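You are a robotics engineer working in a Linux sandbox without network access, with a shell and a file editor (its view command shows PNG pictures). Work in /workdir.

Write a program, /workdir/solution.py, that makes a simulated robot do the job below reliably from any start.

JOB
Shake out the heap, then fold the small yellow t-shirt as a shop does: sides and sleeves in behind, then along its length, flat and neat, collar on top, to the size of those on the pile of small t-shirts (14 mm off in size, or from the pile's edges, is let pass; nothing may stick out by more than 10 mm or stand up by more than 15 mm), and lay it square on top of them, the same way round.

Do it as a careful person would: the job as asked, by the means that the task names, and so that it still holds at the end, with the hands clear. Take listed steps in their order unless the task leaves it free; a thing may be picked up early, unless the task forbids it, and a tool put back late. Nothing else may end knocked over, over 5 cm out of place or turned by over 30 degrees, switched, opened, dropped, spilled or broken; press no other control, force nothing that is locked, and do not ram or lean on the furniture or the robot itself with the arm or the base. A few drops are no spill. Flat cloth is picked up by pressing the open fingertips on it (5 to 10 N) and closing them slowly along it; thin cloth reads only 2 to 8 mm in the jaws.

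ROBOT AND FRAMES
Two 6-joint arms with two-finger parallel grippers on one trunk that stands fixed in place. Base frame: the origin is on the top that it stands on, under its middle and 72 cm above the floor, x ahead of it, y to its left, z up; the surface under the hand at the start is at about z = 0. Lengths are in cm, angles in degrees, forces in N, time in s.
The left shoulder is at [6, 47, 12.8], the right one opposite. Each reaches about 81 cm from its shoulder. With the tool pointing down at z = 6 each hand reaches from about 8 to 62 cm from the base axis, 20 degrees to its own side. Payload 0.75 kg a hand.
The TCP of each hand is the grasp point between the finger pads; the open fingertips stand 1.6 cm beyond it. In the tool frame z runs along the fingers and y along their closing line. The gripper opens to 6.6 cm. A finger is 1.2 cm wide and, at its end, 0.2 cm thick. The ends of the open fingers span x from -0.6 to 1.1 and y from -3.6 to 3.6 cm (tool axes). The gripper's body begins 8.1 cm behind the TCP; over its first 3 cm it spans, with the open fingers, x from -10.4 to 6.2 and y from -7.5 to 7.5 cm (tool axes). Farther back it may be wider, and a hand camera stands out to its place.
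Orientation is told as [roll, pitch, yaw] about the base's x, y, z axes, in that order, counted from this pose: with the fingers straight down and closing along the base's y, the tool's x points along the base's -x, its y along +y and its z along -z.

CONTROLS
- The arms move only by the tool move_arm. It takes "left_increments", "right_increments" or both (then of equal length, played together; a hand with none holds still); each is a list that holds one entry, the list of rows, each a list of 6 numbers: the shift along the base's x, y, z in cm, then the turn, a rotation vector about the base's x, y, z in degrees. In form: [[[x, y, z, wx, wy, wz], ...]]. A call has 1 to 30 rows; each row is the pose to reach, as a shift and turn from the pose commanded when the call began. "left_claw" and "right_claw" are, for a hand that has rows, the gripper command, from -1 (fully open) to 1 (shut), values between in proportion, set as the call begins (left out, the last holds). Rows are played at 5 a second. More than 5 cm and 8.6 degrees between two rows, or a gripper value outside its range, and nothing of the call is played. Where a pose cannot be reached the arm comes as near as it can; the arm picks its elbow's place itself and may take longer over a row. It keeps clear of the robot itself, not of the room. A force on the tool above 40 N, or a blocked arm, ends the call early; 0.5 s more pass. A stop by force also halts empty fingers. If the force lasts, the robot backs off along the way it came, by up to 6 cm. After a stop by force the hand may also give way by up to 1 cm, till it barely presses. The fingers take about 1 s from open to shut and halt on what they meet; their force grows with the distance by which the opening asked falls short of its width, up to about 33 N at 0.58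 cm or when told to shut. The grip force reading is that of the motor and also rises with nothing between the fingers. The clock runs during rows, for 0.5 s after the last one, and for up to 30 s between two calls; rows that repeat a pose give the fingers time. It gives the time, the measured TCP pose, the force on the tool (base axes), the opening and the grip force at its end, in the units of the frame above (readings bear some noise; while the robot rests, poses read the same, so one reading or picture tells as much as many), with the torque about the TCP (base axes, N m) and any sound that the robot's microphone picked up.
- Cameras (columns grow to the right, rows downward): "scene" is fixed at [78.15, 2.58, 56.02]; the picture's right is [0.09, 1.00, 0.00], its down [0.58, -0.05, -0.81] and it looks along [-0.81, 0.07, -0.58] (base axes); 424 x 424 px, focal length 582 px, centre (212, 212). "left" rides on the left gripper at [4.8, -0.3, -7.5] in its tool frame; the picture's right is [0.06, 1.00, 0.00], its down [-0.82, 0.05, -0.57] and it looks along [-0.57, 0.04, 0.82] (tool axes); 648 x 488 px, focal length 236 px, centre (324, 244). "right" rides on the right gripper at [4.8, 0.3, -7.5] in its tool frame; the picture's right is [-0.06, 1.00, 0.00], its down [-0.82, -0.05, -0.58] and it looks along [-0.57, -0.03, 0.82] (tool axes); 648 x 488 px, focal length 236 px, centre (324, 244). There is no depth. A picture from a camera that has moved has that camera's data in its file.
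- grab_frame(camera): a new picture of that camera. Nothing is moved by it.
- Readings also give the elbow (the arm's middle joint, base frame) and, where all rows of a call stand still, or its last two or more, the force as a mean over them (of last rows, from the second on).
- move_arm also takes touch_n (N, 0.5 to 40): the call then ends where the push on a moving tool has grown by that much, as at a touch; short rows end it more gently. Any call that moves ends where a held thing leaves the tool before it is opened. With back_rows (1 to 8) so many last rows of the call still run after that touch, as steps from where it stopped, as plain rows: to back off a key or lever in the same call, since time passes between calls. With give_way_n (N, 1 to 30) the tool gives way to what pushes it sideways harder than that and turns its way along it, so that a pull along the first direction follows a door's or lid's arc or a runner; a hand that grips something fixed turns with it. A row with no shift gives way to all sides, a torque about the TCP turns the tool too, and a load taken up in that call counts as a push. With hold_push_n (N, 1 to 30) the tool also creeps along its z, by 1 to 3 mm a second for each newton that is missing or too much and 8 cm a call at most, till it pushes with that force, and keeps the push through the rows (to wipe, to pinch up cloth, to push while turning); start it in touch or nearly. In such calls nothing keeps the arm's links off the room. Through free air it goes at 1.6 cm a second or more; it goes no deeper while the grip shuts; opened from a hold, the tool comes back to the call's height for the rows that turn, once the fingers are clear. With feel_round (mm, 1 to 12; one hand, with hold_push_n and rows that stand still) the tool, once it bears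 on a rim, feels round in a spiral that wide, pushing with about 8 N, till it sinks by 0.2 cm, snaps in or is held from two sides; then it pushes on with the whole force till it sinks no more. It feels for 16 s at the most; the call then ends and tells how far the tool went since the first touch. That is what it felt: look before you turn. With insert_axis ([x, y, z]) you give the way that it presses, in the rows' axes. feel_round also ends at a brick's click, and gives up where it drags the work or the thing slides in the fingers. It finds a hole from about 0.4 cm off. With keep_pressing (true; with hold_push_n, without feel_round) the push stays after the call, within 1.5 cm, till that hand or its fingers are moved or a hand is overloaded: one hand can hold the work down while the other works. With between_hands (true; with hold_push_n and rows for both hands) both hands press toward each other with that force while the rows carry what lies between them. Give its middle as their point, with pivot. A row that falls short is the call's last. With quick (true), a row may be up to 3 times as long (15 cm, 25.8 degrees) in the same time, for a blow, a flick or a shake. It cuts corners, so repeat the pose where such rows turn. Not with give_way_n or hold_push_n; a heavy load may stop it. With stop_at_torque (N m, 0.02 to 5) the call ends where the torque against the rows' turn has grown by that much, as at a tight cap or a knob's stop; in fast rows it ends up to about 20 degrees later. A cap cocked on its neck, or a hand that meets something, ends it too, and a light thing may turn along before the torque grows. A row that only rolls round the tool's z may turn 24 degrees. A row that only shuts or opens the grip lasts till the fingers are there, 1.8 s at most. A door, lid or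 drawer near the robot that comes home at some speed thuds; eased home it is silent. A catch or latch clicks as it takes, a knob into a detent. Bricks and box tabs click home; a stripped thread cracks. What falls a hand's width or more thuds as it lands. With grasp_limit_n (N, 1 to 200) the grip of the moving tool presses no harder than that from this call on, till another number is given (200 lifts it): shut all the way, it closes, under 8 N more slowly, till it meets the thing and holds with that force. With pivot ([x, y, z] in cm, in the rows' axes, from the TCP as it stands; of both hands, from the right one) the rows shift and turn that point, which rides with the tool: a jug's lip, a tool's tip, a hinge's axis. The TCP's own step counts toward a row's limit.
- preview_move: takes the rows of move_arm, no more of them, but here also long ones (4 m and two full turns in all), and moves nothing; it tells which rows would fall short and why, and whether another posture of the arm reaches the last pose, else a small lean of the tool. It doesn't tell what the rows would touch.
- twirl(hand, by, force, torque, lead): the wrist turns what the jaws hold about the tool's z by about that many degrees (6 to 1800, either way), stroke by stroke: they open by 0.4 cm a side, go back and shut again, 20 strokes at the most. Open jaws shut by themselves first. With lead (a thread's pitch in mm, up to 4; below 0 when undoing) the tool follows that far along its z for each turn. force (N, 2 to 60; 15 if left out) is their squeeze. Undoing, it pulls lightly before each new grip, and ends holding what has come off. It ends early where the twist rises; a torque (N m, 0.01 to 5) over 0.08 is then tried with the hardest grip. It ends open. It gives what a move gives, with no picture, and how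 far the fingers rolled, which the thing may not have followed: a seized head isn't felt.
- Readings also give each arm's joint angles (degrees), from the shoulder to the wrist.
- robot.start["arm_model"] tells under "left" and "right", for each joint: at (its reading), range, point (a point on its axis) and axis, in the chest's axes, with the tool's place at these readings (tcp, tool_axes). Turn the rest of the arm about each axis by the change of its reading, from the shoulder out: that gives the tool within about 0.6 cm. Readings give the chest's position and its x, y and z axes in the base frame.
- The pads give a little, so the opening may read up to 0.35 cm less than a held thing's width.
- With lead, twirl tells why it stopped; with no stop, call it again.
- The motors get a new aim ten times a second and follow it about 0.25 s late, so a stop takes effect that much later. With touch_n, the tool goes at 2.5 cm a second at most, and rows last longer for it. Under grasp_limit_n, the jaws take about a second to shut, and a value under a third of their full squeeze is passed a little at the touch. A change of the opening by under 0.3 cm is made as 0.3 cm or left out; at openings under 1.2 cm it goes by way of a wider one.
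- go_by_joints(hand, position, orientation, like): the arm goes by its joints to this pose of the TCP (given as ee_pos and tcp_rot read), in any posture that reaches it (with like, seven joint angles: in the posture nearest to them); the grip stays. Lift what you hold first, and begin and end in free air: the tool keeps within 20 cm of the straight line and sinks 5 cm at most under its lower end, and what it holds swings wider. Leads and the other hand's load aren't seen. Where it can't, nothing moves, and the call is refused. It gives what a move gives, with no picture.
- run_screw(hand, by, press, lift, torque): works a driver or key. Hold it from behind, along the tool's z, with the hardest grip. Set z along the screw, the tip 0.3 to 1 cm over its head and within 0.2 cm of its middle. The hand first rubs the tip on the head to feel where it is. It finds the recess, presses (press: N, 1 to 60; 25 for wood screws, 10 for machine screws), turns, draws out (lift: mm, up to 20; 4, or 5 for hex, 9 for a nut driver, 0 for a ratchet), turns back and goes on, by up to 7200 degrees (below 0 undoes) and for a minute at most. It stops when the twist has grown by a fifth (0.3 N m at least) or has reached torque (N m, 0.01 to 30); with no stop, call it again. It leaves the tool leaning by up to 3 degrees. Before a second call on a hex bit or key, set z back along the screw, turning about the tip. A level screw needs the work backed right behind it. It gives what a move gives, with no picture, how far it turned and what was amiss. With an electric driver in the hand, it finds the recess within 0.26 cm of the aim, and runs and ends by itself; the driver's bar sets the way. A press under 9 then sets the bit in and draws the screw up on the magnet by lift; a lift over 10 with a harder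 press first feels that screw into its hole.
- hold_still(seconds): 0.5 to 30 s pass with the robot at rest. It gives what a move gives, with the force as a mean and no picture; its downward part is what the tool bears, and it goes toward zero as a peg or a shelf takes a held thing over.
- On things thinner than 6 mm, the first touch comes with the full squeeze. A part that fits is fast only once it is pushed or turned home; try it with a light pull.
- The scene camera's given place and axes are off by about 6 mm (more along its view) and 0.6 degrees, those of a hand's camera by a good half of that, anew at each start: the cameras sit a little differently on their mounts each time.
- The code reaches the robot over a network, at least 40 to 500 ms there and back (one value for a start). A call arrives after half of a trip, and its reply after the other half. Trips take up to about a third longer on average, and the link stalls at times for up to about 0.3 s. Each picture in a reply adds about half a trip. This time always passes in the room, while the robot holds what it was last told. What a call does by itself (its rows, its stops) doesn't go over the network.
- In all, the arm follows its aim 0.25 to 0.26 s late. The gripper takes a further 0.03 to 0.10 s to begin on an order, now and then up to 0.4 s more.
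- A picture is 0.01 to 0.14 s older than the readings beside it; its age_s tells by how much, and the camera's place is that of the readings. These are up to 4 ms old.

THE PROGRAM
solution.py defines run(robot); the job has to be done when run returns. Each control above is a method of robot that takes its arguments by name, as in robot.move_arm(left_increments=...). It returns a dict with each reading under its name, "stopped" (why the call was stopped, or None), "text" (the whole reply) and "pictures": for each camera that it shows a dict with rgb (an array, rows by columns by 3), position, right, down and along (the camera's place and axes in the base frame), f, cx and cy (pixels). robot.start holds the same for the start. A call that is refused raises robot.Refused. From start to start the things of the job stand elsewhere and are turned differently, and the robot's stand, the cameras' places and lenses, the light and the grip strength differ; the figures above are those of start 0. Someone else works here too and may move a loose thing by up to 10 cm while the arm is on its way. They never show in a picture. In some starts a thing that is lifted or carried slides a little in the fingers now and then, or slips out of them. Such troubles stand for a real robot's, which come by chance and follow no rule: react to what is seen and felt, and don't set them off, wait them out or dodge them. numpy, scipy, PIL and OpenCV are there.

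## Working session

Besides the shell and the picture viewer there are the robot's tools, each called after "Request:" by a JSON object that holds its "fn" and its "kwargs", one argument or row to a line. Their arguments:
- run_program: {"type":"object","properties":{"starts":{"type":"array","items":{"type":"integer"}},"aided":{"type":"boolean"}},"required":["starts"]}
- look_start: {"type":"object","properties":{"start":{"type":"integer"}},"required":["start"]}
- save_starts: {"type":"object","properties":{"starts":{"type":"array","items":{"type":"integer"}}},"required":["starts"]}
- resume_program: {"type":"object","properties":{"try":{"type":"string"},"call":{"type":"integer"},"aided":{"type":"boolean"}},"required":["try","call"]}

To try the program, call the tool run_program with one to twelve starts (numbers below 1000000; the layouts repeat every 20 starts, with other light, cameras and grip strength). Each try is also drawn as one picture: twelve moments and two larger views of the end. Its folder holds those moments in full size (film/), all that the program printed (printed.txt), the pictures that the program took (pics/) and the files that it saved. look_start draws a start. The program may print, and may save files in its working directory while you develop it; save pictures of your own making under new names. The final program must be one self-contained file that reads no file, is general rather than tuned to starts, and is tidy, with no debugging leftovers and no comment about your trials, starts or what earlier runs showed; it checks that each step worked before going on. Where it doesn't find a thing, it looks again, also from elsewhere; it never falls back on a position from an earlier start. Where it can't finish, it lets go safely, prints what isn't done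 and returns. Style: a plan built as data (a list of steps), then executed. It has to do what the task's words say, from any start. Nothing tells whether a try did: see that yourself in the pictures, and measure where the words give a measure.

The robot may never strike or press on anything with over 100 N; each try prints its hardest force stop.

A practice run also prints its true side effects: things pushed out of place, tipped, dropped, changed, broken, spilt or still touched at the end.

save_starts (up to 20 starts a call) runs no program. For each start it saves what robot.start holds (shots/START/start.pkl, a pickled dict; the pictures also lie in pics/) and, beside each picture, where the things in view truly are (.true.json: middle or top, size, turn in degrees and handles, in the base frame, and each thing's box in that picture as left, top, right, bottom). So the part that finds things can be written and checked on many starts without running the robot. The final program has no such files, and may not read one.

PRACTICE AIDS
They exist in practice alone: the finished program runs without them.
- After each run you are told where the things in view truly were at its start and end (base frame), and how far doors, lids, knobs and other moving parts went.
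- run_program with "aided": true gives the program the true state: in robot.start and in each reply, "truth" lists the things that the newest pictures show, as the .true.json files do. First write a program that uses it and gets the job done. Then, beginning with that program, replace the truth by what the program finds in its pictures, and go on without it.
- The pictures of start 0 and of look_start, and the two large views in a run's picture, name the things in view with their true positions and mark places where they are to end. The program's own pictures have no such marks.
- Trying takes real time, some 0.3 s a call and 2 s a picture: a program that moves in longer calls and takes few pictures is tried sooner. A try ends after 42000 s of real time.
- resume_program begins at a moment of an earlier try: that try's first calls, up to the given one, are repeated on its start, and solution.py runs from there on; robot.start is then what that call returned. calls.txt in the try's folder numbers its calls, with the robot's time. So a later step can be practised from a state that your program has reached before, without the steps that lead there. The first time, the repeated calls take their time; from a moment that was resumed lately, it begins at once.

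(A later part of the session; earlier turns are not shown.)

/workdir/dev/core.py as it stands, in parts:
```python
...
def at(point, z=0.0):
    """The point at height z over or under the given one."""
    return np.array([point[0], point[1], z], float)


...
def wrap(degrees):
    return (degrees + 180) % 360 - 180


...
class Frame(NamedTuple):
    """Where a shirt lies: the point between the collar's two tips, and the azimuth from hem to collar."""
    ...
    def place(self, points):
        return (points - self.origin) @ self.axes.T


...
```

```bash
cd /workdir && cat src/d_cloth.py src/e_find.py
```

```text
# ---------------------------------------------------------------- the shirt as seen from above

# The shirt's pattern: how far each place is from the middle line, and how far down from the collar.
NAPE, NECK, SEAM, CUFF_TOP, CUFF_END = (0, 1.2), (4.4, 0), (11.2, 3.3), (20.0, 10.2), (16.2, 16.0)
ARMPIT, HEM_CORNER, HEM_MIDDLE = (12.4, 14.8), (12.7, 34.2), (0, 34.6)
HALF_PATTERN = np.array([NAPE, NECK, SEAM, CUFF_TOP, CUFF_END, ARMPIT, HEM_CORNER, HEM_MIDDLE], float)
PATTERN = np.r_[HALF_PATTERN, HALF_PATTERN[-2:0:-1] * [-1, 1]]
PACE = 0.5


class Frame(NamedTuple):
    """Where a shirt lies: the point between the collar's two tips, and the azimuth from hem to collar."""
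    origin: np.ndarray
    up: float

    @property
    def axes(self):
        return np.array([heading(self.up + 90), -heading(self.up)])

    def point(self, place, side=1):
        return self.origin + np.multiply(place, [side, 1]) @ self.axes

    def place(self, points):
        return (points - self.origin) @ self.axes.T


LEVEL = Frame(np.zeros(3), 0.0)


def paced(loop, smoothing):
    """Evenly spaced points along a closed line, running anticlockwise, and the outward normal at each."""
    loop = loop if cv2.contourArea(np.float32(loop[:, :2]), True) > 0 else loop[::-1]
    loop = np.r_[loop, loop[:1]]
    run = np.r_[0, np.cumsum(norm(np.diff(loop, axis=0)))]
    points = np.stack([np.interp(np.arange(0, run[-1], PACE), run, column) for column in loop.T], 1)
    ahead = gaussian_filter1d(points, smoothing, axis=0, order=1, mode="wrap")
    return points, np.cross(ahead, UP) / np.maximum(norm(ahead), 1e-6)[:, None]


class Patch:
    """A region of the map with its outline."""

    def __init__(self, mask, seen):
        self.mask = binary_fill_holes(largest(blur(mask, 0.8) > 0.5))
        self.seen = seen & ~grown(mask & ~grown(self.mask, 2), 2)
        self.area = self.mask.sum() * CELL ** 2
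        self.depth = CELL * (distance_transform_edt(self.mask) - distance_transform_edt(~self.mask) + 0.5 - self.mask)
        self.outline = self.normals = np.zeros((0, 3))
        if self.area > 4:
            cells = max(cv2.findContours(np.uint8(self.mask), cv2.RETR_EXTERNAL, cv2.CHAIN_APPROX_NONE)[0], key=len)
            loop = gaussian_filter1d(MAP[cells[:, 0, 1], cells[:, 0, 0]], 0.8, axis=0, mode="wrap")
            self.outline, self.normals = paced(loop, 1.2)
            self.outline += self.normals * CELL / 2
            self.centre = MAP[self.mask].mean(0)
        self.in_sight = on_map(shrunk(seen, 3), self.outline) > 0.5

    def corners(self):
        """The outline's convex corners, each with its inward direction and how sharp it is."""
        def bend(reach):
            back, ahead = (np.roll(self.outline, by, 0) - self.outline for by in (reach, -reach))
            return wrap(azimuth(ahead.T) - azimuth(-back.T)), back + ahead

        (fine, _), (coarse, inward) = bend(2), bend(5)
        sharpness = np.minimum(fine + 15, coarse) / 90
        peaks = (fine + coarse == maximum_filter1d(fine + coarse, 9, mode="wrap")) & (sharpness > 0.4)
        peaks &= minimum_filter1d(self.in_sight, 5, mode="wrap")
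        return [Corner(self.outline[i], unit(inward[i]), min(sharpness[i], 1.0)) for i in np.flatnonzero(peaks)]


class Corner(NamedTuple):
    point: np.ndarray
    inward: np.ndarray
    worth: float


def on_map(values, points):
    cells = (np.asarray(points)[..., :2] - MAP_ORIGIN) / CELL
    return map_coordinates(np.float32(values), cells.reshape(-1, 2).T, order=1, mode="nearest").reshape(cells.shape[:-1])


def seen_from(view, pixels, z, region=True):
    seen = view.sample(view.open_pixels(), MAP + z * UP) > 0.99
    return Patch(region & seen & (view.sample(pixels, MAP + z * UP) > 0.5), seen)


def common(patches):
    """What some view shows and no view rules out."""
    shown = np.any([patch.mask for patch in patches], 0)
    ruled_out = np.any([patch.seen & (patch.depth < -CELL) for patch in patches], 0)
    return Patch(shown & ~ruled_out, np.any([patch.seen for patch in patches], 0))


class Cloth:
    """The yellow shirt on the table, from several views."""

    def __init__(self, views, z=0.3, region=True):
        self.views, self.z = views, z
        self.sights = [seen_from(view, view.yellow, z, region) for view in views]
        self.patch = common(self.sights)

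    def loose_ends(self):
        """Corners to take hold of. Those that lie flat show at one spot from all sides, and are worth more."""
        found = [(view, corner) for view, sight in zip(self.views, self.sights) if sight.area > 4
                 for corner in sight.corners() if on_map(self.patch.depth, corner.point) > -0.8]
        ends = [corner._replace(worth=0.3 * corner.worth) for corner in self.patch.corners()]
        for view, corner in found:
            alike = [(v, c) for v, c in found if norm(c.point - corner.point) < 0.7 and c.inward @ corner.inward > 0.7]
            slants = [(v.place - corner.point) / v.place[2] for v, _ in alike]
            flat = min(max(norm(a - b) for a in slants for b in slants) / 0.6, 1)
            point, inward, worth = (np.mean(values, 0) for values in zip(*(c for _, c in alike)))
            ends.append(Corner(point, unit(inward), worth * (0.5 + 0.5 * flat)))
        kept = []
        for end in sorted(ends, key=lambda end: -end.worth):
            if all(norm(end.point - other.point) > 2.5 for other in kept):
                kept.append(end)
        return kept

    def hem_likeness(self, a, b):
        """How much two corners look like the hem's: square, as far apart as it is long, and a straight edge between."""
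        along, apart = unit(b.point - a.point), norm(b.point - a.point)
        crooked = abs(on_map(self.patch.depth, np.linspace(a.point, b.point, 16))).mean()
        askew = max(abs(a.inward @ along - 0.8), abs(b.inward @ along + 0.8))
        return np.exp(-((apart - 24.8) / 3.5) ** 2 - (crooked / 0.7) ** 2 - (askew / 0.4) ** 2) * min(a.worth, b.worth, 0.5) * 2


class Match:
    """A pattern laid over a patch so that as much of their outlines as can be runs together."""

    def __init__(self, patch, frame, pattern=PATTERN):
        self.patch, self.frame = patch, frame
        own_edge, own_normals = paced(LEVEL.point(pattern), 1.2)
        self.places = LEVEL.place(own_edge)
        outline, normals = patch.outline[patch.in_sight], patch.normals[patch.in_sight]
        tree = cKDTree(np.c_[outline, 2 * normals])
        for reach in (2.5, 2.0, 1.5, 1.5, 1.0, 1.0, 1.0, 1.0):
            rot = turn(self.frame.up * UP)
            edge = self.frame.origin + own_edge @ rot.T
            apart, nearest = tree.query(np.c_[edge, 2 * own_normals @ rot.T])
            self.support = np.exp(-0.5 * (apart / reach) ** 2)
            normal = normals[nearest]
            slopes = np.c_[normal[:, :2], np.cross(edge - self.frame.origin, normal)[:, 2]] * self.support[:, None]
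            off = ((outline[nearest] - edge) * normal).sum(1) * self.support
            change = np.linalg.solve(slopes.T @ slopes + 0.1 * np.eye(3), slopes.T @ off)
            self.frame = Frame(self.frame.origin + at(change), self.frame.up + np.degrees(change[2]))
        cells = (self.frame.point(pattern)[:, :2] - MAP_ORIGIN) / CELL
        inside = cv2.fillPoly(np.zeros(patch.mask.shape, np.uint8), [np.int32(cells[:, ::-1].round())], 1) > 0
        self.filled = (inside & patch.mask).sum() / max(inside.sum(), 1)
        self.spilt = (patch.mask & ~grown(inside, 4)).sum() / patch.mask.sum()
        self.score = self.support.mean() - 0.7 * self.spilt

    def near(self, place, side, radius):
        """How well the outline bears out the pattern round one of its places, from 0 to 1."""
        return self.support[norm(self.places - np.multiply(place, [side, 1])) < radius].mean()


def best_match(patch):
    """Tries the pattern in every direction, at the shift that most pieces of the outline vote for."""
    outline, normals = patch.outline[patch.in_sight], patch.normals[patch.in_sight]
    own_edge, own_normals = paced(LEVEL.point(PATTERN), 1.2)
    guesses = []
    for up in range(0, 360, 6):
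        rot = turn(up * UP)
        ours, theirs = np.nonzero(normals @ (own_normals @ rot.T).T > 0.96)
        shifts = outline[ours] - (own_edge @ rot.T)[theirs] - patch.centre
        votes = blur(np.histogram2d(shifts[:, 0], shifts[:, 1], 80, [[-40, 40]] * 2)[0], 1.2)
        middles = np.indices(votes.shape).transpose(1, 2, 0) - 39.5 - 17 * heading(up)[:2]
        votes *= norm(middles) < 11
        best = np.unravel_index(votes.argmax(), votes.shape)
        guesses.append((votes[best], Frame(patch.centre + at(np.subtract(best, 39.5)), up)))
    peaks = maximum_filter1d([votes for votes, _ in guesses], 3, mode="wrap")
    return max((Match(patch, frame) for (votes, frame), peak in zip(guesses, peaks) if votes == peak),
               key=lambda match: match.score)


class Box(NamedTuple):
    """A folded shirt: its middle, the azimuth of its collar, its width and its length."""
    centre: np.ndarray
    up: float
    width: float
    length: float

    @property
    def frame(self):
        return Frame(self.centre, self.up)

    def beyond(self, points):
        """How far points lie outside the nearest edge."""
        return (abs(self.frame.place(points)) - [self.width / 2, self.length / 2]).max(-1)


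def fit_box(patch, up):
    def box(values):
        return Box(at(values), *values[2:])

    outline = patch.outline[patch.in_sight]
    facing = np.exp(4j * np.radians(azimuth(patch.normals[patch.in_sight].T) - up)).sum()
    up += np.degrees(np.angle(facing)) / 4
    guess = np.r_[patch.centre[:2], up, np.ptp(Frame(patch.centre, up).place(outline), axis=0) - 1]
    return box(least_squares(lambda values: box(values).beyond(outline), guess, loss="cauchy", f_scale=0.5).x)


# ---------------------------------------------------------------- the flowers and the pile

FLOWERS_DOWN, FLOWERS_APART, FLOWERS_ON_PILE = 7.8, 4.35, 0.5
PILE_WIDTH, PILE_LENGTH, PILE_HEIGHT, STACK_HEIGHT = 16.3, 17.8, 4.0, 6.0
MOST_OFF, MOST_OUT, MOST_UP = 1.4, 1.0, 1.5  # What the job lets pass.


def sheet(across, down, pace=CELL):
    """Evenly spaced places between these bounds."""
    return np.stack(np.meshgrid(np.arange(*across, pace), np.arange(*down, pace)), -1)


def flowers(view, ground, grid):
    """The middles of the flowers that a view shows on cloth of one colour, as points of a grid."""
    count, labels, stats, _ = cv2.connectedComponentsWithStats(np.uint8(view.sample(view.petal, grid) > 0.5))
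    ground = view.sample(ground, grid)
    blobs = [labels == k for k in range(1, count) if 0.5 < stats[k, cv2.CC_STAT_AREA] * CELL ** 2 < 16]
    return [grid[blob].mean(0) for blob in blobs if ground[grown(blob, 7) & ~grown(blob, 3)].mean() > 0.6]


def flowers_face_up(cloth, frame):
    return any(sum(norm(frame.place(spot) - (0, FLOWERS_DOWN)) < 7
                   for spot in flowers(view, view.yellow, MAP + cloth.z * UP)) >= 2 for view in cloth.views)


def front_faces_away(view, left, right):
    """Whether a shirt that hangs by its hem from these points has its front away from the robot; None if hidden."""
    along, middle = unit(left - right), (left + right) / 2
    grid = middle + sheet((-12, 12), (14, 46)) @ [along, -UP]
    facing = unit(at(view.place - middle)) @ cross(along, UP)
    found = len(flowers(view, view.yellow, grid))
    if abs(facing) < 0.3 or found == 1:
        return None
    if found:
        return bool(facing > 0)
    yellow, wood = (view.sample(colour, grid[:, 28:-28]).mean(1) for colour in (view.yellow, view.wood))
    collar = np.argmax(wood > 0.6)
    return bool(facing < 0) if collar > 50 and yellow[:collar - 20].min() > 0.8 else None


def pile_in(view):
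    """The pile, known by the row of flowers on its white top shirt and by the shade of that shirt's collar."""
    def collar_shade(frame):
        places = sheet((-6.5, 6.5), (-6.5, -1.5))
        light, ring = view.sample(view.light, frame.point(places)), norm((places - (0, -8)) / (5.2, 5.5))
        shade = np.median(light[ring > 1.05]) - np.median(light[(ring > 0.7) & (ring < 0.95)])
        return shade if view.sample(view.white, frame.point(places)).mean() > 0.9 else 0.03

    spots = flowers(view, view.white, MAP + (PILE_HEIGHT - 0.25) * UP)
    for first, middle, last in itertools.permutations(spots, 3):
        if abs(norm(last - first) - 2 * FLOWERS_APART) < 1.3 and norm((first + last) / 2 - middle) < 0.8:
            row = max((Frame((first + middle + last) / 3, azimuth(last - first) + side) for side in (90, -90)),
                      key=collar_shade)
            return Box(at(row.point((-FLOWERS_ON_PILE, 0))), wrap(row.up), PILE_WIDTH, PILE_LENGTH)
    return None


def surface(views, frame):
    """The heights of the yellow cloth that the first view shows, from how its grain is shifted in the others."""
    places = sheet((-12, 12), (-12, 12), CELL / 2)
    grid = frame.point(places) + STACK_HEIGHT * UP
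    lights = [view.sample(view.light, grid) for view in views]
    grains = [np.uint8(np.clip(128 + 1200 * (blur(light, 1) - blur(light, 6)), 0, 255)) for light in lights]
    slants = [(places - frame.place(view.place)) / (view.place[2] - STACK_HEIGHT) for view in views]
    flow = cv2.DISOpticalFlow_create(cv2.DISOPTICAL_FLOW_PRESET_MEDIUM)
    rises = [CELL / 2 * dot(flow.calc(grains[0], grain, None), parallax) / dot(parallax, parallax)
             for grain, parallax in zip(grains, slants - slants[0]) if norm(parallax).min() > 0.15]
    inside = shrunk(views[0].sample(views[0].yellow, grid) > 0.5, 5)
    return STACK_HEIGHT + (np.median(rises, 0)[inside] if rises and inside.any() else np.zeros(1))


def from_above(cloth):
    """The cloth's patch, each part of it as seen by the camera that is most nearly over that part."""
    weights = [(shrunk(sight.seen, 2) + 1e-6) / (3 + norm(MAP - at(view.place))) ** 4
               for view, sight in zip(cloth.views, cloth.sights)]
    return Patch(np.average([sight.mask for sight in cloth.sights], 0, weights) > 0.5, cloth.patch.seen)


def faults(cloth, pile):
    """What is amiss with the folded shirt on the pile, in words."""
    patch, heights = from_above(cloth), surface(cloth.views, pile.frame)
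    body = fit_box(patch, pile.up)
    mid_edges = body.frame.point(np.r_[np.eye(2), -np.eye(2)] * (body.width, body.length) / 2)
    offs = np.array([(places.max(0), -places.min(0)) for places in map(pile.frame.place, (patch.outline, mid_edges))])
    offs -= pile.width / 2, pile.length / 2
    below_collar = patch.outline[body.frame.place(patch.outline)[:, 1] > -body.length / 2]
    measures = [("is {:.0f} mm off in size", abs(offs.sum(1)).max(), MOST_OFF),
                ("is {:.0f} mm off the pile's edge", abs(offs).max(), MOST_OFF),
                ("sticks out by {:.0f} mm", body.beyond(below_collar).max(), MOST_OUT),
                ("stands up by {:.0f} mm", np.percentile(heights, 99.5) - np.median(heights), MOST_UP)]
    found = [words.format(10 * value) for words, value, most in measures if round(value, 1) > most]
    if not flowers_face_up(cloth, Frame(pile.frame.point((0, -pile.length / 2)), pile.up)):
        found.append("does not show its front")
    faults.note = np.round(offs.transpose(0, 2, 1).reshape(2, 4), 1).tolist(), np.round([m[1] for m in measures], 1), np.round(np.percentile(heights, [50, 99.5]), 1), round(wrap(body.up - pile.up))  # DEV
    return found
```

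```bash
cd /workdir && cat src/f_hands.py src/g_push.py; cat dev/rec.py; cat dev/dry.sh dev/ed.py
```

```text
# ---------------------------------------------------------------- taking hold of cloth

# From here the two hands' cameras see the whole work area, and each is out of the other's way.
PARK = {hand: Pose(np.array([27, 4 + 24.5 * SIDE[hand], 40]), attitude(-90 * SIDE[hand], 15)) for hand in HANDS}
MIDDLE = np.array([30.0, 6.0, 0.0])  # Of the part of the table that both hands reach.
CAMERA_PLACE = np.array([-4.8, 0, 9.1])
LEANS = np.array(sorted(((a, b, 0) for a, b in itertools.product(range(-60, 61, 5), repeat=2) if np.hypot(a, b) < 63),
                        key=norm))
LEAN_TURNS = Rotation.from_rotvec(LEANS, degrees=True).as_matrix()
HOVER, PINCH_FORCE, EMPTY_GAP = 4.0, 8.0, 0.11


class Grip(NamedTuple):
    """Where to pinch, the azimuth of the closing line, by how much it may differ, and the opening."""
    point: np.ndarray
    line: float
    play: float = 30
    gap: float = 3.5
    keeps_lean: bool = False  # Pinched cloth turns with the fingers, so a hand that rights itself spreads it.


def corner_grip(corner):
    return Grip(corner.point + 1.3 * corner.inward, azimuth(corner.inward) + 90, 45)


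def wish(tip, spin=0.0, lean=0.0, toward=0.0):
    """A place for the fingertips, with the hand's turn from its stance: the yaw and lean in which it carries."""
    return Pose(tip, attitude(spin, lean, toward))


def strain(hand, stance, wishes):
    """By how many degrees, on average, the hand has to lean away from the wishes to reach them."""
    fits = [in_reach(hand, Pose(tip, LEAN_TURNS @ rot @ attitude(*stance))) for tip, rot in wishes]
    return np.where(fits, norm(LEANS), 180).min(1).mean()


def holds(hand, grip, wishes):
    """The ways in which a hand can make a grip and then follow the wishes, as (cost, stance, pose)."""
    spins = np.array([0] + [azimuth(rot[:, 0]) + outward(hand, grip.point) - outward(hand, tip) for tip, rot in wishes])
    for off, flip in itertools.product(np.arange(-grip.play, grip.play + 1, 15), (-90, 90)):
        yaw = grip.line + off + flip
        roll = abs(wrap(yaw - outward(hand, grip.point)) + spins).max()
        for lean in (0, 10, -10, 20, -20, 30, -28, 40):
            lowest_corner = attitude(yaw, lean) @ [np.interp(lean, [-10, 0, 10, 40], [0.6, 0, -0.6, -1.0]), 0, 0]
            pose, stance = Pose(at(grip.point) - lowest_corner, attitude(yaw, lean)), (yaw, lean * grip.keeps_lean)
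            if roll < 160 and in_reach(hand, pose) and in_reach(hand, pose.shifted(HOVER * UP), 0.5):
                cost = abs(off) / 30 + abs(lean) / 40 + (lean / 30) ** 2 + (roll / 125) ** 4
                yield cost + (strain(hand, stance, wishes) if grip.keeps_lean else 0), stance, pose


def above(pose):
    return pose.shifted(HOVER * UP + 5 * pose.rot[:, 2])


def eased(station, before=None):
    """The same places with the hands leaning just enough for reach and room, and no wrist unwound since before."""
    poses, fits = {**PARK, **station}, dict.fromkeys(HANDS, np.array([0]))
    for hand, (tip, rot) in station.items():
        leaning = Pose(tip, LEAN_TURNS @ rot)
        rolled = wrist_roll(hand, leaning) - wrist_roll(hand, (before or station)[hand])
        fits[hand] = np.flatnonzero(in_reach(hand, leaning) & (abs(rolled) < 170))
    for some in (slice(1), slice(30), slice(0, 150, 3), slice(0, None, 7)):
        pairs = dict(zip(HANDS, np.ix_(*(fits[hand][some] for hand in HANDS))))
        room = room_between({hand: Pose(tip, LEAN_TURNS[pairs[hand]] @ rot) for hand, (tip, rot) in poses.items()})
        if (room > 1).any():
            cost = np.where(room > 1, sum(norm(LEANS[pairs[hand]]) ** 2 for hand in HANDS), np.inf)
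            best = dict(zip(HANDS, np.unravel_index(cost.argmin(), cost.shape)))
            return {hand: Pose(tip, LEAN_TURNS[fits[hand][some][best[hand]]] @ rot) for hand, (tip, rot) in station.items()}
    raise Setback("a place is out of reach")


def passable(start, end):
    longest = max(norm(pose.tip - start[hand].tip) for hand, pose in end.items())
    steps = [{hand: start[hand].toward(pose, part) for hand, pose in end.items()}
             for part in np.linspace(0, 1, 4 + int(longest / 8))]
    return (all(room_between({**PARK, **step}) > 0 and all(in_reach(*item, 0) for item in step.items())
                for step in steps[1:-1])
            and all(abs(np.diff([wrist_roll(hand, step[hand]) for step in steps])).max() < 180 for hand in end))


def midway(hand, start, end):
    """The pose half way, with the wrist rolled the way round that its joint allows."""
    pose = start.toward(end, 0.5)
    roll = (wrist_roll(hand, start) + wrist_roll(hand, end)) / 2
    return Pose(pose.tip, pose.rot @ attitude(roll - wrist_roll(hand, pose)))


def way(start, end, halvings=3):
    """Stations that lead from start to end."""
    if passable(start, end):
        return [end]
    if not halvings:
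        raise Setback("the way is blocked")
    middle = eased({hand: midway(hand, start[hand], pose) for hand, pose in end.items()})
    return way(start, middle, halvings - 1) + way(middle, end, halvings - 1)


def route_poses(start, stances, wishes):
    stations = [start]
    for wished in wishes:
        end = eased({hand: Pose(tip, rot @ attitude(*stances[hand])) for hand, (tip, rot) in wished.items()}, stations[-1])
        stations += way(stations[-1], end)
    return stations[1:]


class Hold(NamedTuple):
    """For each hand its grip, its stance, and the pose in which it pinches."""
    grips: dict
    stances: dict
    poses: dict


def choose_hold(grips, route):
    """Which hand makes which grip, and how, so that the route (a function of {hand: grip}) can be gone after it."""
    options = []
    for order in itertools.permutations(HANDS, len(grips)):
        shares = dict(zip(order, grips))
        if wishes := route(shares):
            for choice in itertools.product(*(holds(hand, grip, [wished[hand] for wished in wishes])
                                              for hand, grip in shares.items())):
                cost = sum(cost - SIDE[hand] * pose.tip[1] / 20 for hand, (cost, _, pose) in zip(order, choice))
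                options.append((cost, shares, choice))
    tried = set()
    for _, shares, choice in sorted(options, key=lambda option: option[0]):
        stances, poses = ({hand: hold[k] for hand, hold in zip(shares, choice)} for k in (1, 2))
        if len(tried) < 40 and tuple(stances.items()) not in tried and room_between({**PARK, **poses}) > 1:
            tried.add(tuple(stances.items()))
            with contextlib.suppress(Setback):
                way(PARK, eased({hand: above(pose) for hand, pose in poses.items()}))
                last = route_poses(poses, stances, route(shares))[-1]
                way(PARK, eased({hand: above(pose) for hand, pose in last.items()}))
                return Hold(shares, stances, poses)
    raise Setback("the hands cannot get at the cloth there")


def viewpoints(target, slant, bearing, distance=30):
    """Poses of the right hand whose camera sees the target past the fingers, from that side; the easiest first."""
    sight = -np.cos(np.radians(slant)) * UP - np.sin(np.radians(slant)) * heading(bearing)
    poses = []
    for yaw in range(0, 360, 15):
        rot = attitude(yaw, slant, bearing + 180) @ attitude(0, -50)
        poses.append(Pose(target - distance * sight - rot @ CAMERA_PLACE, rot))
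    return sorted((pose for pose in poses if in_reach("right", pose, 2)),
                  key=lambda pose: -pose.rot[2, 2] - 0.2 * pose.rot[:, 0] @ heading(outward("right", pose.tip)))


def outline_shift(patch, closer, point):
    """By how much a closer look shows the outline round a point shifted, and how ill it fits even so."""
    apart = norm(patch.outline - at(point))
    near = (apart < apart.min() + 4) & (on_map(shrunk(closer.seen, 3), patch.outline) > 0.5)
    if near.sum() < 6:
        return np.zeros(3), 0.0
    shifts = np.array([(x, y, 0) for x, y in itertools.product(np.arange(-1.5, 1.51, 0.1), repeat=2)])
    misfits = np.minimum(abs(on_map(closer.depth, patch.outline[near] + shifts[:, None])), 1.5).mean(1)
    best = np.argmin(misfits + 0.08 * norm(shifts))
    # A straight piece of outline tells nothing about a shift along it.
    telling, axes = np.linalg.eigh(patch.normals[near].T @ patch.normals[near] / near.sum())
    return axes @ ((telling > 0.12) * (shifts[best] @ axes)), misfits[best]


class Hands(Arms):
    """Pinches cloth, carries it along a route and lets go."""

    def __init__(self, robot):
        super().__init__(robot)
        self.stances, self.taken_at, self.station = {}, {}, {}

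    def park(self):
        stations = [PARK]
        with contextlib.suppress(Setback):
            stations = way(self.aim, PARK)
        if any(norm(self.aim[hand].tip - PARK[hand].tip) > 2 for hand in HANDS):
            self.move(*stations, step=10, rest=1, gaps=dict.fromkeys(HANDS, FULL_GAP))

    def survey(self, z=0.3):
        self.park()
        return Cloth([self.look(hand) for hand in HANDS], z)

    def look_from(self, target, slant, bearing):
        for pose in viewpoints(target, slant, bearing)[:8]:
            with contextlib.suppress(Setback):
                way(PARK, {"right": pose})
                self.go(*way(self.aim, {"right": pose}), step=10, rest=1, gaps={"right": FULL_GAP})
                break
        return self.look("right")

    def take(self, cloth, hold, floor=0.0, flat=True):
        """Makes the grips of a hold after a close look at each, and tries them with a short lift."""
        poses = {hand: pose.shifted(floor * UP) for hand, pose in hold.poses.items()}
        self.go(*way(self.aim, {**PARK, **eased({hand: above(pose) for hand, pose in poses.items()})}),
                {hand: pose.shifted((HOVER + cloth.z - floor) * UP) for hand, pose in poses.items()},
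                step=10, rest=1, gaps={hand: grip.gap for hand, grip in hold.grips.items()})
        self.stances, self.taken_at, self.station = hold.stances, {}, hold.poses
        for hand, grip in hold.grips.items():
            self.take_stock(hand)
            shift, misfit = outline_shift(cloth.patch, Cloth([self.look(hand)], cloth.z).patch, grip.point)
            self.robot.say("aim", hand, np.round(grip.point, 1), np.round(shift, 1), round(misfit, 2))  # DEV
            if misfit > (0.8 if flat else 1.4):
                raise Setback("the shirt is no longer where it was seen")
            if flat and misfit < 0.3:
                poses[hand] = poses[hand].shifted(shift)
        self.go(*({hand: pose.shifted(z * UP) for hand, pose in poses.items()} for z in (0.9, 0.1)), step=3)
        self.play({hand: [self.aim[hand]] * 3 for hand in poses}, dict.fromkeys(poses, 0), hold_push_n=PINCH_FORCE)
        self.check_hold()
        self.taken_at = {hand: self.pose(hand) for hand in poses}
        self.go({hand: self.aim[hand].shifted((SAG + 2.5) * UP) for hand in poses}, step=1.9, rest=1)
        self.check_hold()

    def go(self, *stations, **options):
        if not self.move(*stations, **options):
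            raise Setback(self.state["stopped"] or "a hand did not get to its place")

    def check_hold(self):
        if any(self.gap(hand) < EMPTY_GAP for hand in self.stances):
            raise Setback("the cloth is not in the fingers")

    def carry(self, wishes, **options):
        stations = route_poses(self.station, self.stances, wishes)
        self.station = stations[-1]
        self.go(*stations, **options)
        self.check_hold()

    def let_go(self, brush=None, gap=3.0):
        """Opens the fingers, brushes them along to the wished places to lay the pinched ends down, and draws back."""
        ends = {hand: self.aim[hand] for hand in self.stances}
        clear = {hand: pose.shifted(HOVER * UP) for hand, pose in ends.items()}
        with contextlib.suppress(Setback):
            ends = route_poses(self.station, self.stances, [brush])[-1] if brush else ends
            clear = eased({hand: above(pose) for hand, pose in ends.items()})
        paths = {hand: [self.aim[hand].toward(end, part) for part in (0.1, 0.4, 1)]
                 + [end.toward(clear[hand], part) for part in (0.25, 0.6, 1)] for hand, end in ends.items()}
        if paths:
            self.play(paths, dict.fromkeys(paths, gap), quick=True)
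        self.stances = {}

    def put_down(self):
        """Brings what is still held down: where it was taken if that is near, else drawn out over the free table."""
        holding = [hand for hand in self.stances if hand in self.taken_at and self.gap(hand) > EMPTY_GAP]
        carried = [self.aim[hand].tip - self.taken_at[hand].tip for hand in holding]
        if any(shift[2] > 26 or norm(at(shift)) > 15 for shift in carried):
            drawn = np.mean([SIDE[hand] for hand in holding]) * np.array([0, 9, 0])
            wishes = [{hand: wish(at(self.aim[hand].tip, max(self.aim[hand].tip[2], 24))) for hand in self.stances}]
            wishes += [{hand: wish(MIDDLE + shift + (0, 9 * SIDE[hand], 0)) for hand in self.stances}
                       for shift in ((-6, 0, 38) - drawn, (12, 0, 2) + drawn)]
            with contextlib.suppress(Setback):
                self.move(*route_poses(self.aim, self.stances, wishes))
        elif holding:
            self.move({hand: pose.shifted(UP) for hand, pose in self.taken_at.items()})
        self.let_go()


# ---------------------------------------------------------------- sliding the pile

PUSH_HEIGHT, TURN_DRAG = 1.3, 27.0


class Push(NamedTuple):
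    """Two fingertips slide the pile along an arc: where they meet it, and the azimuth in which they face it."""
    pile: Box
    goal: Box
    touch: np.ndarray
    facing: float
    risk: float

    def at_part(self, part):
        """The place of the touch, and the pile's turn, after so much of the way."""
        spin, chord = wrap(self.goal.up - self.pile.up), self.goal.centre - self.pile.centre
        stretch = part * np.sinc(part * spin / 360) / np.sinc(spin / 360)
        centre = self.pile.centre + stretch * turn((part - 1) * spin / 2 * UP) @ chord
        return centre + turn(part * spin * UP) @ (self.touch - self.pile.centre), part * spin


def plan_push(pile, goal):
    """The push along one arc to the goal. Its risk is under 1 where the fingers neither slip nor lose touch."""
    spin, chord = wrap(goal.up - pile.up), goal.centre - pile.centre
    course = azimuth(chord) - spin / 2
    quarter = round(wrap(course - pile.up) / 90)
    facing = pile.up + 90 * quarter
    depth, breadth = (pile.width, pile.length) if quarter % 2 else (pile.length, pile.width)
    slant = np.radians(wrap(course - facing))
    lever = -TURN_DRAG * np.radians(spin) / max(norm(chord), 0.1) / np.cos(slant) - depth / 2 * np.tan(slant)
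    along = np.clip(lever, 5 - breadth / 2, breadth / 2 - 5)
    risk = max(abs(slant) / 0.4, abs(lever - along) / 1.5, abs(spin) / max(norm(chord), 0.1) / 4)
    return Push(pile, goal, pile.centre - depth / 2 * heading(facing) + along * heading(facing + 90), facing, risk)


def push_poses(push):
    """A hand and its poses: high before the pile, low before it, along the arc, back from it and high again."""
    for lean, hand, flip in itertools.product((22, 15, 8), HANDS[::-1], (0, 180)):
        def pose(part, back, z):
            touch, spin = push.at_part(part)
            facing = push.facing + spin
            return Pose(at(touch - back * heading(facing), z), attitude(facing + flip, lean, facing))

        poses = [pose(0, 3.5, 13), pose(0, 3, 4), pose(0, 2.5, PUSH_HEIGHT),
                 *(pose(part, 0.6, PUSH_HEIGHT) for part in np.linspace(0, 1, 7)), pose(1, 3, 1.5), pose(1, 5, 13)]
        if all(in_reach(hand, p) for p in poses) and all(passable({hand: a}, {hand: b}) for a, b in zip(poses, poses[1:])):
            with contextlib.suppress(Setback):
                way(PARK, {hand: poses[-1]})
                return hand, way(PARK, {hand: poses[0]}), [{hand: p} for p in poses[1:]]
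    raise Setback("no hand can push the pile that way")


def out_of_hand(pile):
    """By how much the pile stands too far for the left hand, or too near to the trunk for the right one."""
    stretch = max(norm(at(pile.frame.point((4.5, down)) - SHOULDER["left"])) for down in (-9, 9.5))
    return max(stretch - 68.3, 2 * (21 - pile.frame.point((-5.8, 9.5))[0]))


def pushes_into_reach(pile, outline):
    """Pushes that bring the pile within reach of both hands and keep it off the outline, with their costs."""
    for x, y, spin in itertools.product(range(22, 40), range(-26, -10), range(-25, 46, 5)):
        goal = pile._replace(centre=at((x, y)), up=pile.up + spin)
        if out_of_hand(goal) < 0 and goal.beyond(outline).min() > 2.5:
            push = plan_push(pile, goal)
            yield (max(push.risk, 0.5) + norm(goal.centre - pile.centre) / 25 + abs(spin) / 100
                   + max(out_of_hand(goal), -3.5) / 3 + max(x - 31, 0) / 15), push


def pushes_toward(pile, home):
    """Pushes that end at or near the pile's own place, or else half way there, with their costs."""
    for part, x, y, spin in itertools.product((1, 0.5), *[(-6, -4, -2, -1, 0, 1, 2, 4, 6)] * 2, range(-24, 25, 6)):
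        push = plan_push(pile, pile._replace(centre=pile.centre + part * (home.centre - pile.centre) + (x, y, 0),
                                             up=pile.up + part * wrap(home.up - pile.up) + spin))
        yield 4 * max(push.risk, 0.7) + np.hypot(x, y) + abs(spin) / 6 - 10 * part, push
"""Development only: wraps the robot and records every call."""
import time, pickle, json, numpy as np, os, traceback
class Rec:
    def __init__(s,robot,limit=600):
        s.limit=limit
        s._r=robot; s.start=robot.start; s.Refused=robot.Refused; s.t0=time.time(); s.n=0; s.f=open('trace.txt','w'); s.p=open('log.pk','wb'); s.last=robot.start
        s.things={}; s._truth(robot.start); s.dump(dict(what='start',reply=robot.start))
    def dump(s,e): pickle.dump(e,s.p); s.p.flush()
    def _truth(s,r):
        for t in r.get('truth') or []: s.things[t['name']]=t
    @property
    def shirt(s): return s.things.get('small yellow t-shirt')
    def say(s,*a): print('  >>',*a,file=s.f,flush=True); s.dump(dict(what='say',text=' '.join(map(str,a)),n=s.n))
    def __getattr__(s,name):
        def call(**k):
            if time.time()-s.t0>60*(s.limit-12*('hold_push_n' in k)): raise TimeoutError
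            r=getattr(s._r,name)(**k); s.n+=1; s._truth(r)
            if 'left_ee_pos' in r: s.last=r
            who='/'.join(f.name for f in traceback.extract_stack()[:-1] if f.name not in('<module>','run','play','move','main','call','<lambda>','_run_code','_run_module_as_main'))
            s.dump(dict(what=name,n=s.n,who=who,args=k,reply=r,last={a:b for a,b in s.last.items() if a!='pictures'}))
            o={a:b for a,b in k.items() if 'incr' not in a}
            print(f"#{s.n} {who} {o} t={r.get('t')} real={time.time()-s.t0:.0f}",file=s.f)
            if 'left_ee_pos' in r:
                for h in ('left','right'):
                    if h+'_increments' in k: print('     ',h,len(k[h+'_increments'][0]),r[h+'_ee_pos'],r[h+'_tcp_rot'],'F',r[h+'_ft_force'],'gap',r[h+'_finger_gap'],r[h+'_grasp_force'],file=s.f)
                extra=r['text'].split('chest axes')[1].split('\n')[1:]
                if extra or r['stopped']: print('      !!',r['stopped'],extra,file=s.f)
                t=s.shirt
                if t: print('      shirt',t['own_corners'],t['neck'],t['lies_open'],t['top_z'],file=s.f)
            s.f.flush()
            return r
        return call
def start_number():
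    import re
    m=re.search(r'start(\d+)',os.getcwd()); return int(m.group(1)) if m else 0
def load(run):
    out=[]
    with open(f'/workdir/runs/{run}/log.pk','rb') as f:
        while True:
            try: out.append(pickle.load(f))
            except EOFError: return out
#!/bin/bash
cd /workdir && ./build.sh; cd dev; L=("$@"); h=$(( (${#L[@]}+1)/2 ))
OMP_NUM_THREADS=1 python3 fake.py ${L[@]:0:$h} > /tmp/a.txt 2>&1 &
OMP_NUM_THREADS=1 python3 fake.py ${L[@]:$h} > /tmp/b.txt 2>&1; wait
for n in $@; do echo -n "== $n "; grep '>>' /tmp/f_start$n/trace.txt | grep 'variant\|did\|setback\|folded\|push \|facing\|crash\|pinched' | cut -c6-70 | tr '\n' ';'; echo; done; grep -hv '>>' /tmp/a.txt /tmp/b.txt; for n in $@; do grep -A30 '>> crash' /tmp/f_start$n/trace.txt | tail -7; done
def sub(p,a,b):
    p='/workdir/'+p; s=open(p).read(); assert s.count(a)==1,(p,s.count(a),a); open(p,'w').write(s.replace(a,b))
def cut(p,a,b,new):
    p='/workdir/'+p; s=open(p).read(); i=s.index(a); j=s.index(b,i) if b else len(s); open(p,'w').write(s[:i]+new+s[j:])
```

```bash
cd /workdir && for s in 128 130 131 137 138 141 142 145 148 149 135 136; do echo "== $s"; grep '>>' runs/017_start$s/trace.txt | grep 'variant\|box\|setback\|pinched\|folded length' | cut -c6-200; done; ls runs/017_start148 runs/017_start148/film; ls runs | tail -30; df -h /workdir
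```

```text
== 128
variant D 1.3 17 0.0 1
pinched [0.7, 0.59] {'left': (np.float64(-78.20208833747668), 20), 'right': (np.float64(-78.20208833747668), -20)} 12.3
folded length -0.1 34.7 15.8
box [[1.2, 1.1, 0.7, 1.3], [0.4, 0.5, 0.0, 0.2]] [2.3 1.3 0.6 0.5] [6.8 7.3] 6 top 7.4 ['is 23 mm off in size']
box [[0.7, 0.8, 0.7, 1.2], [0.1, 0.4, 0.1, 0.2]] [1.9 1.2 0.4 0.4] [6.8 7.2] 4 top 7.4 ['is 19 mm off in size']
box [[0.3, 1.0, 0.6, 1.2], [-0.3, 0.1, 0.2, 0.2]] [1.8 1.2 0.9 0.5] [6.8 7.3] 3 top 7.4 ['is 18 mm off in size']
box [[0.4, 1.1, 0.6, 1.3], [-0.2, 0.1, 0.2, 0.3]] [1.9 1.3 0.9 0.4] [6.8 7.2] 3 top 7.3 ['is 19 mm off in size']
setback neaten test of starting over
== 130
variant D 1.9 17 0.4 0
pinched [0.67, 0.59] {'left': (np.float64(-76.36423603536194), 20), 'right': (np.float64(-76.36423603536194), -28)} 10.2
folded length 0.4 34.4 14.8
box [[1.3, -0.2, 0.4, 0.3], [-0.5, -0.6, 0.2, -0.3]] [1.2 1.3 1.3 0.7] [7.  7.8] 5 top 7.7 ['sticks out by 13 mm']
box [[0.8, -0.3, 0.4, 0.6], [-0.6, -0.6, 0.2, -0.3]] [1.2 0.8 0.8 0.8] [7.  7.8] 5 top 7.7 []
box [[0.9, -0.3, 0.5, 0.6], [-0.5, -0.6, 0.3, -0.1]] [1.1 0.9 0.9 0.5] [6.8 7.3] 5 top 7.2 []
box [[0.4, -0.2, 0.5, 0.6], [-0.9, -0.5, 0.3, -0.0]] [1.3 0.9 0.9 0.5] [6.8 7.3] 3 top 7.2 []
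setback neaten test of starting over
== 131
variant D 1.3 22 0.4 1
pinched [0.7, 0.67] {'left': (np.float64(-74.92003936283766), 20), 'right': (np.float64(-74.92003936283766), -20)} 11.9
folded length 0.3 34.7 15.8
box [[1.8, 0.1, 0.4, 1.0], [-0.0, -0.4, 0.1, 0.3]] [1.9 1.8 1.6 1.1] [6.4 7.5] 2 top 7.4 ['is 19 mm off in size', "is 18 mm off the pile's edge", 'sticks out by 16 mm']
box [[1.0, 0.2, 0.4, 1.0], [-0.2, -0.2, 0.1, 0.2]] [1.4 1.  1.  1.1] [6.4 7.5] 2 top 7.4 []
box [[0.7, 0.3, 0.5, 1.1], [-0.6, -0.1, 0.2, 0.2]] [1.6 1.1 1.2 1.2] [6.4 7.6] 1 top 7.5 ['is 16 mm off in size', 'sticks out by 12 mm']
box [[0.8, 0.3, 0.5, 1.1], [-0.6, -0.1, 0.2, 0.4]] [1.6 1.1 1.3 1.1] [6.4 7.5] 1 top 7.5 ['is 16 mm off in size', 'sticks out by 13 mm']
box [[0.7, 0.2, 0.6, 0.7], [-0.6, -0.2, 0.3, 0.2]] [1.4 0.7 1.2 1.1] [6.5 7.6] 2 top 7.5 ['sticks out by 12 mm']
== 137
variant D 1.9 22 0.0 0
pinched [0.65, 0.5] {'left': (np.float64(-76.95809768697626), 20), 'right': (np.float64(-76.95809768697626), -28)} 10.2
folded length 0.3 34.4 15.1
box [[0.8, -0.6, 0.6, 0.6], [0.0, -0.8, 0.3, -0.3]] [1.2 0.8 0.6 1.5] [6.9 8.4] 3 top 8.4 []
box [[0.6, -0.7, 0.6, 0.6], [0.1, -0.9, 0.3, -0.3]] [1.2 0.9 0.6 1.4] [6.9 8.3] 3 top 8.4 []
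box [[0.7, -0.3, 0.9, 0.7], [0.1, -0.7, 0.6, -0.2]] [1.6 0.9 0.3 1.3] [6.4 7.8] 3 top 7.9 ['is 16 mm off in size']
box [[0.1, 0.3, 0.5, 1.2], [-0.5, -0.1, 0.2, 0.3]] [1.7 1.2 0.5 1.3] [6.4 7.7] 1 top 7.9 ['is 17 mm off in size']
setback neaten test of starting over
== 138
variant W 1.3 17 0.4 0
pinched [0.65, 0.46] {'left': (np.float64(-75.82389322960385), 20), 'right': (np.float64(-75.82389322960385), -20)} 12.9
folded length -0.1 34.7 16.0
box [[1.5, 1.0, 0.5, 0.7], [-0.0, 0.3, 0.2, -0.0]] [2.5 1.5 1.5 1.1] [6.7 7.9] 0 top 7.8 ['is 25 mm off in size', "is 15 mm off the pile's edge", 'sticks out by 15 mm']
box [[1.0, 0.8, 0.5, 0.8], [-0.0, 0.3, 0.2, -0.0]] [1.8 1.  0.9 1.2] [6.7 7.9] 1 top 7.8 ['is 18 mm off in size']
box [[1.1, 0.9, 0.5, 0.7], [0.0, 0.4, 0.3, 0.1]] [1.9 1.1 0.9 1. ] [6.4 7.4] 1 top 7.4 ['is 19 mm off in size']
box [[0.5, 0.7, 0.8, 1.0], [-0.5, 0.4, 0.5, 0.1]] [1.7 1.  0.8 1.1] [6.4 7.6] 2 top 7.5 ['is 17 mm off in size']
setback neaten test of starting over
== 141
variant W 1.9 17 0.0 1
pinched [0.72, 0.66] {'left': (np.float64(-73.88264990232955), 20), 'right': (np.float64(-73.88264990232955), -20)} 11.1
folded length -0.0 34.7 15.8
box [[1.7, 1.8, 0.4, 0.9], [0.3, 1.0, 0.0, 0.3]] [3.6 1.8 1.5 0.7] [6.2 6.9] -1 top 7.3 ['is 36 mm off in size', "is 18 mm off the pile's edge", 'sticks out by 15 mm']
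box [[1.0, 1.0, 0.4, 0.9], [0.1, 0.6, 0.1, 0.2]] [2.  1.  0.8 0.8] [6.1 6.9] 0 top 7.3 ['is 20 mm off in size']
box [[0.7, 1.3, 0.0, 1.0], [-0.4, 0.8, -0.3, 0.2]] [2.  1.3 1.  0.8] [6.1 6.9] 3 top 7.3 ['is 20 mm off in size']
box [[0.7, 1.4, 0.1, 1.2], [-0.3, 0.9, -0.3, 0.5]] [2.1 1.4 1.  0.8] [6.  6.8] 2 top 7.2 ['is 21 mm off in size']
box [[0.8, 1.4, 0.1, 0.9], [-0.4, 1.0, -0.2, 0.5]] [2.3 1.4 1.2 0.8] [6.  6.8] 0 top 7.2 ['is 23 mm off in size', 'sticks out by 12 mm']
== 142
variant W 1.3 22 0.0 0
pinched [0.69, 0.59] {'left': (np.float64(-74.4593820370001), 10), 'right': (np.float64(-74.4593820370001), -28)} 13.0
folded length 0.1 34.7 16.3
box [[0.2, 0.6, 0.7, 0.4], [-0.2, 0.4, 0.4, -0.7]] [1.1 0.7 0.3 1.1] [6.8 7.9] 1 top 7.8 []
box [[0.1, 0.5, 0.7, 0.4], [-0.2, 0.3, 0.5, -0.7]] [1.1 0.7 0.4 1.1] [6.7 7.9] 1 top 7.8 []
box [[0.2, 0.5, 0.8, 0.7], [-0.2, 0.3, 0.5, -0.2]] [1.5 0.8 0.4 0.7] [6.4 7.1] 1 top 7.4 ['is 15 mm off in size']
box [[-0.2, 0.5, 0.9, 0.8], [-0.5, 0.1, 0.7, -0.1]] [1.7 0.9 0.5 0.8] [6.5 7.3] 2 top 7.5 ['is 17 mm off in size']
setback neaten test of starting over
== 145
variant W 1.9 22 0.4 1
pinched [0.73, 0.65] {'left': (np.float64(-75.20523256981154), 10), 'right': (np.float64(-75.20523256981154), -28)} 11.4
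folded length -0.1 35.0 16.1
box [[1.4, 1.5, 0.3, 1.3], [-0.2, 0.7, 0.2, 0.1]] [2.9 1.5 1.8 0.5] [6.5 7. ] -1 top 7.1 ['is 29 mm off in size', "is 15 mm off the pile's edge", 'sticks out by 18 mm']
box [[0.1, 1.9, 0.5, 1.1], [-0.8, 1.1, 0.3, 0.3]] [2.  1.9 0.9 0.5] [6.5 7. ] 0 top 7.1 ['is 20 mm off in size', "is 19 mm off the pile's edge"]
box [[0.1, 1.7, 0.5, 0.7], [-0.8, 0.8, 0.3, 0.2]] [1.8 1.7 0.9 0.5] [6.5 7. ] 0 top 7.1 ['is 18 mm off in size', "is 17 mm off the pile's edge"]
box [[0.2, 1.9, 0.8, 0.7], [-0.7, 1.0, 0.4, -0.0]] [2.1 1.9 1.  0.5] [6.2 6.8] 0 top 6.8 ['is 21 mm off in size', "is 19 mm off the pile's edge"]
setback neaten test of starting over
== 148
variant W 1.6 17 0.0 0
pinched [0.7, 0.38] {'left': (np.float64(-78.85435280752581), 30), 'right': (np.float64(-78.85435280752581), 0)} 12.1
folded length 0.1 34.8 15.6
box [[0.7, 1.8, -0.1, 1.0], [0.1, 0.0, -0.4, 0.5]] [2.5 1.8 1.7 1.1] [6.9 8. ] -1 top 7.8 ['is 25 mm off in size', "is 18 mm off the pile's edge", 'sticks out by 17 mm']
box [[0.8, 0.9, -0.1, 1.4], [0.2, 0.3, -0.4, 0.6]] [1.8 1.4 0.6 1.1] [6.8 7.9] 0 top 7.8 ['is 18 mm off in size']
box [[0.8, 0.9, -0.0, 1.3], [0.2, 0.3, -0.3, 0.6]] [1.8 1.3 0.7 0.5] [6.6 7.1] 0 top 7.0 ['is 18 mm off in size']
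box [[0.2, 1.6, 0.4, 1.5], [-0.6, 0.8, -0.1, 0.4]] [1.9 1.6 0.9 0.5] [6.6 7.2] 4 top 7.1 ['is 19 mm off in size', "is 16 mm off the pile's edge"]
box [[0.3, 1.4, 0.0, 1.1], [-0.6, 0.7, -0.3, 0.7]] [1.7 1.4 0.9 0.6] [6.9 7.4] 4 top 7.1 ['is 17 mm off in size']
== 149
variant W 1.6 22 0.4 0
setback shake the stopped in row 3 (right hand): the held thing left the tool; the commanded pose is now the measured one
pinched [0.7, 0.62] {'left': (np.float64(-73.7423270545015), 20), 'right': (np.float64(-73.7423270545015), -20)} 10.8
folded length 0.2 34.5 15.6
box [[0.8, 0.2, 0.5, 0.5], [-0.2, -0.4, 0.3, -0.4]] [1.  0.8 0.7 1.1] [6.8 7.8] 3 top 7.9 []
box [[0.5, 0.2, 0.5, 0.8], [-0.2, -0.4, 0.3, -0.4]] [1.3 0.8 0.7 1. ] [6.9 7.8] 3 top 7.9 []
box [[0.8, 0.2, 0.7, 0.9], [-0.1, -0.4, 0.4, -0.1]] [1.6 0.9 0.7 0.8] [6.5 7.3] 3 top 7.4 ['is 16 mm off in size']
box [[0.3, -0.3, 0.6, 0.8], [-0.3, -0.6, 0.3, -0.0]] [1.4 0.8 0.4 0.8] [6.5 7.3] 2 top 7.4 []
setback neaten test of starting over
== 135
variant W 1.6 17 0.4 1
pinched [0.62, 0.74] {'left': (np.float64(-75.58418949752117), 20), 'right': (np.float64(-75.58418949752117), -20)} 11.5
folded length 0.3 34.9 15.6
box [[1.4, 0.1, 0.4, 1.4], [-0.3, -0.2, 0.1, 0.5]] [1.8 1.4 1.5 0.8] [6.5 7.3] 2 top 7.3 ['is 18 mm off in size', 'sticks out by 15 mm']
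box [[0.7, 0.2, 0.4, 1.2], [-0.4, -0.0, 0.1, 0.3]] [1.6 1.2 0.9 0.8] [6.5 7.3] 3 top 7.3 ['is 16 mm off in size']
box [[0.4, 0.7, 0.3, 1.3], [-0.8, 0.3, -0.1, 0.5]] [1.7 1.3 1.1 1. ] [6.4 7.4] 2 top 7.4 ['is 17 mm off in size', 'sticks out by 11 mm']
box [[0.5, 0.7, 0.3, 1.3], [-0.8, 0.3, -0.0, 0.6]] [1.6 1.3 1.  0.9] [6.3 7.2] 2 top 7.4 ['is 16 mm off in size']
setback neaten test of starting over
== 136
variant W 1.6 22 0.0 1
setback fold one  the shirt does not lie flat with its sides in
pinched [0.63, 0.66] {'left': (np.float64(-73.32417597019442), 20), 'right': (np.float64(-73.32417597019442), -20)} 11.7
folded length 0.3 34.6 15.4
box [[0.3, 0.8, 0.8, 1.0], [-0.4, 0.5, 0.3, 0.2]] [1.8 1.  0.8 0.6] [6.4 7. ] 0 top 7.2 ['is 18 mm off in size']
box [[0.2, 0.6, 0.8, 1.1], [-0.2, 0.3, 0.3, 0.2]] [1.9 1.1 0.4 0.7] [6.4 7.1] 1 top 7.2 ['is 19 mm off in size']
box [[-0.1, 0.8, 0.5, 1.3], [-0.6, 0.5, 0.1, 0.4]] [1.9 1.3 0.4 0.8] [6.4 7.2] 3 top 7.2 ['is 19 mm off in size']
box [[-0.0, 0.9, 0.5, 1.3], [-0.7, 0.6, 0.2, 0.6]] [1.8 1.3 0.6 0.6] [6.3 6.9] 1 top 7.0 ['is 18 mm off in size']
box [[0.1, 0.6, 0.6, 1.1], [-0.5, 0.3, 0.2, 0.5]] [1.7 1.1 0.5 0.6] [6.3 6.9] 2 top 7.2 ['is 17 mm off in size']
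runs/017_start148:
calls.txt
film.png
printed.txt
solution.py
trace.txt
015_start112
015_start113
015_start114
015_start115
015_start116
015_start119
016_start120
016_start121
016_start122
016_start123
016_start124
016_start125
016_start126
016_start127
016_start129
016_start132
016_start133
016_start134
017_start128
017_start130
017_start131
017_start135
017_start136
017_start137
017_start138
017_start141
017_start142
017_start145
017_start148
017_start149
Filesystem      Size  Used Avail Use% Mounted on
/dev/vda        252G  3.1G   79G   4% /ls: cannot access 'runs/017_start148/film': No such file or directory
```

```bash
cd /workdir && cat > dev/t53.py <<'E'
import re,sys,ast,glob,numpy as np
sys.path.insert(0,'/workdir/dev')
from core import *
for d in sorted(glob.glob(f'/workdir/runs/{sys.argv[1]}_start*')):
    L=open(d+'/trace.txt').read().split('\n'); pile=None; sh=None; var=''
    for l in L:
        if '>> variant' in l: var=l[13:]
        if '>> pile' in l:
            m=re.match(r'\s*>> pile \[(.*?)\] (-?\d+) (\[.*\])',l); own=[float(v) for v in m.group(1).split()]; t=ast.literal_eval(m.group(3))
            pile=Frame(at(t[0][0]),t[0][1]); ownf=Frame(at(own),float(m.group(2)))
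        if l.startswith('      shirt'):
            m=re.match(r'\s*shirt (\[\[.*\]\]) (\[.*?\]) (\w+) (.*)',l); sh=(np.array(ast.literal_eval(m.group(1))),np.array(ast.literal_eval(m.group(2))))
        if '>> box' in l:
            print(d[-3:],var,'hem',np.round(pile.place(sh[0][:2]*[1,1,0]),1).tolist(),'tips',np.round(pile.place(sh[0][2:]*[1,1,0]),1).tolist(),'neck',np.round(pile.place(at(sh[1])),1),'own pile off',np.round(pile.place(ownf.origin),1),round(wrap(ownf.up-pile.up)),l[9:54]); break
E
OMP_NUM_THREADS=1 python3 dev/t53.py 017; OMP_NUM_THREADS=1 python3 dev/t53.py 016
```

```text
Traceback (most recent call last):
  File "/workdir/dev/t53.py", line 12, in <module>
    m=re.match(r'\s*shirt (\[\[.*\]\]) (\[.*?\]) (\w+) (.*)',l); sh=(np.array(ast.literal_eval(m.group(1))),np.array(ast.literal_eval(m.group(2))))
                                                                                               ^^^^^^^
AttributeError: 'NoneType' object has no attribute 'group'
Traceback (most recent call last):
  File "/workdir/dev/t53.py", line 12, in <module>
    m=re.match(r'\s*shirt (\[\[.*\]\]) (\[.*?\]) (\w+) (.*)',l); sh=(np.array(ast.literal_eval(m.group(1))),np.array(ast.literal_eval(m.group(2))))
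                                                                                               ^^^^^^^
AttributeError: 'NoneType' object has no attribute 'group'
```

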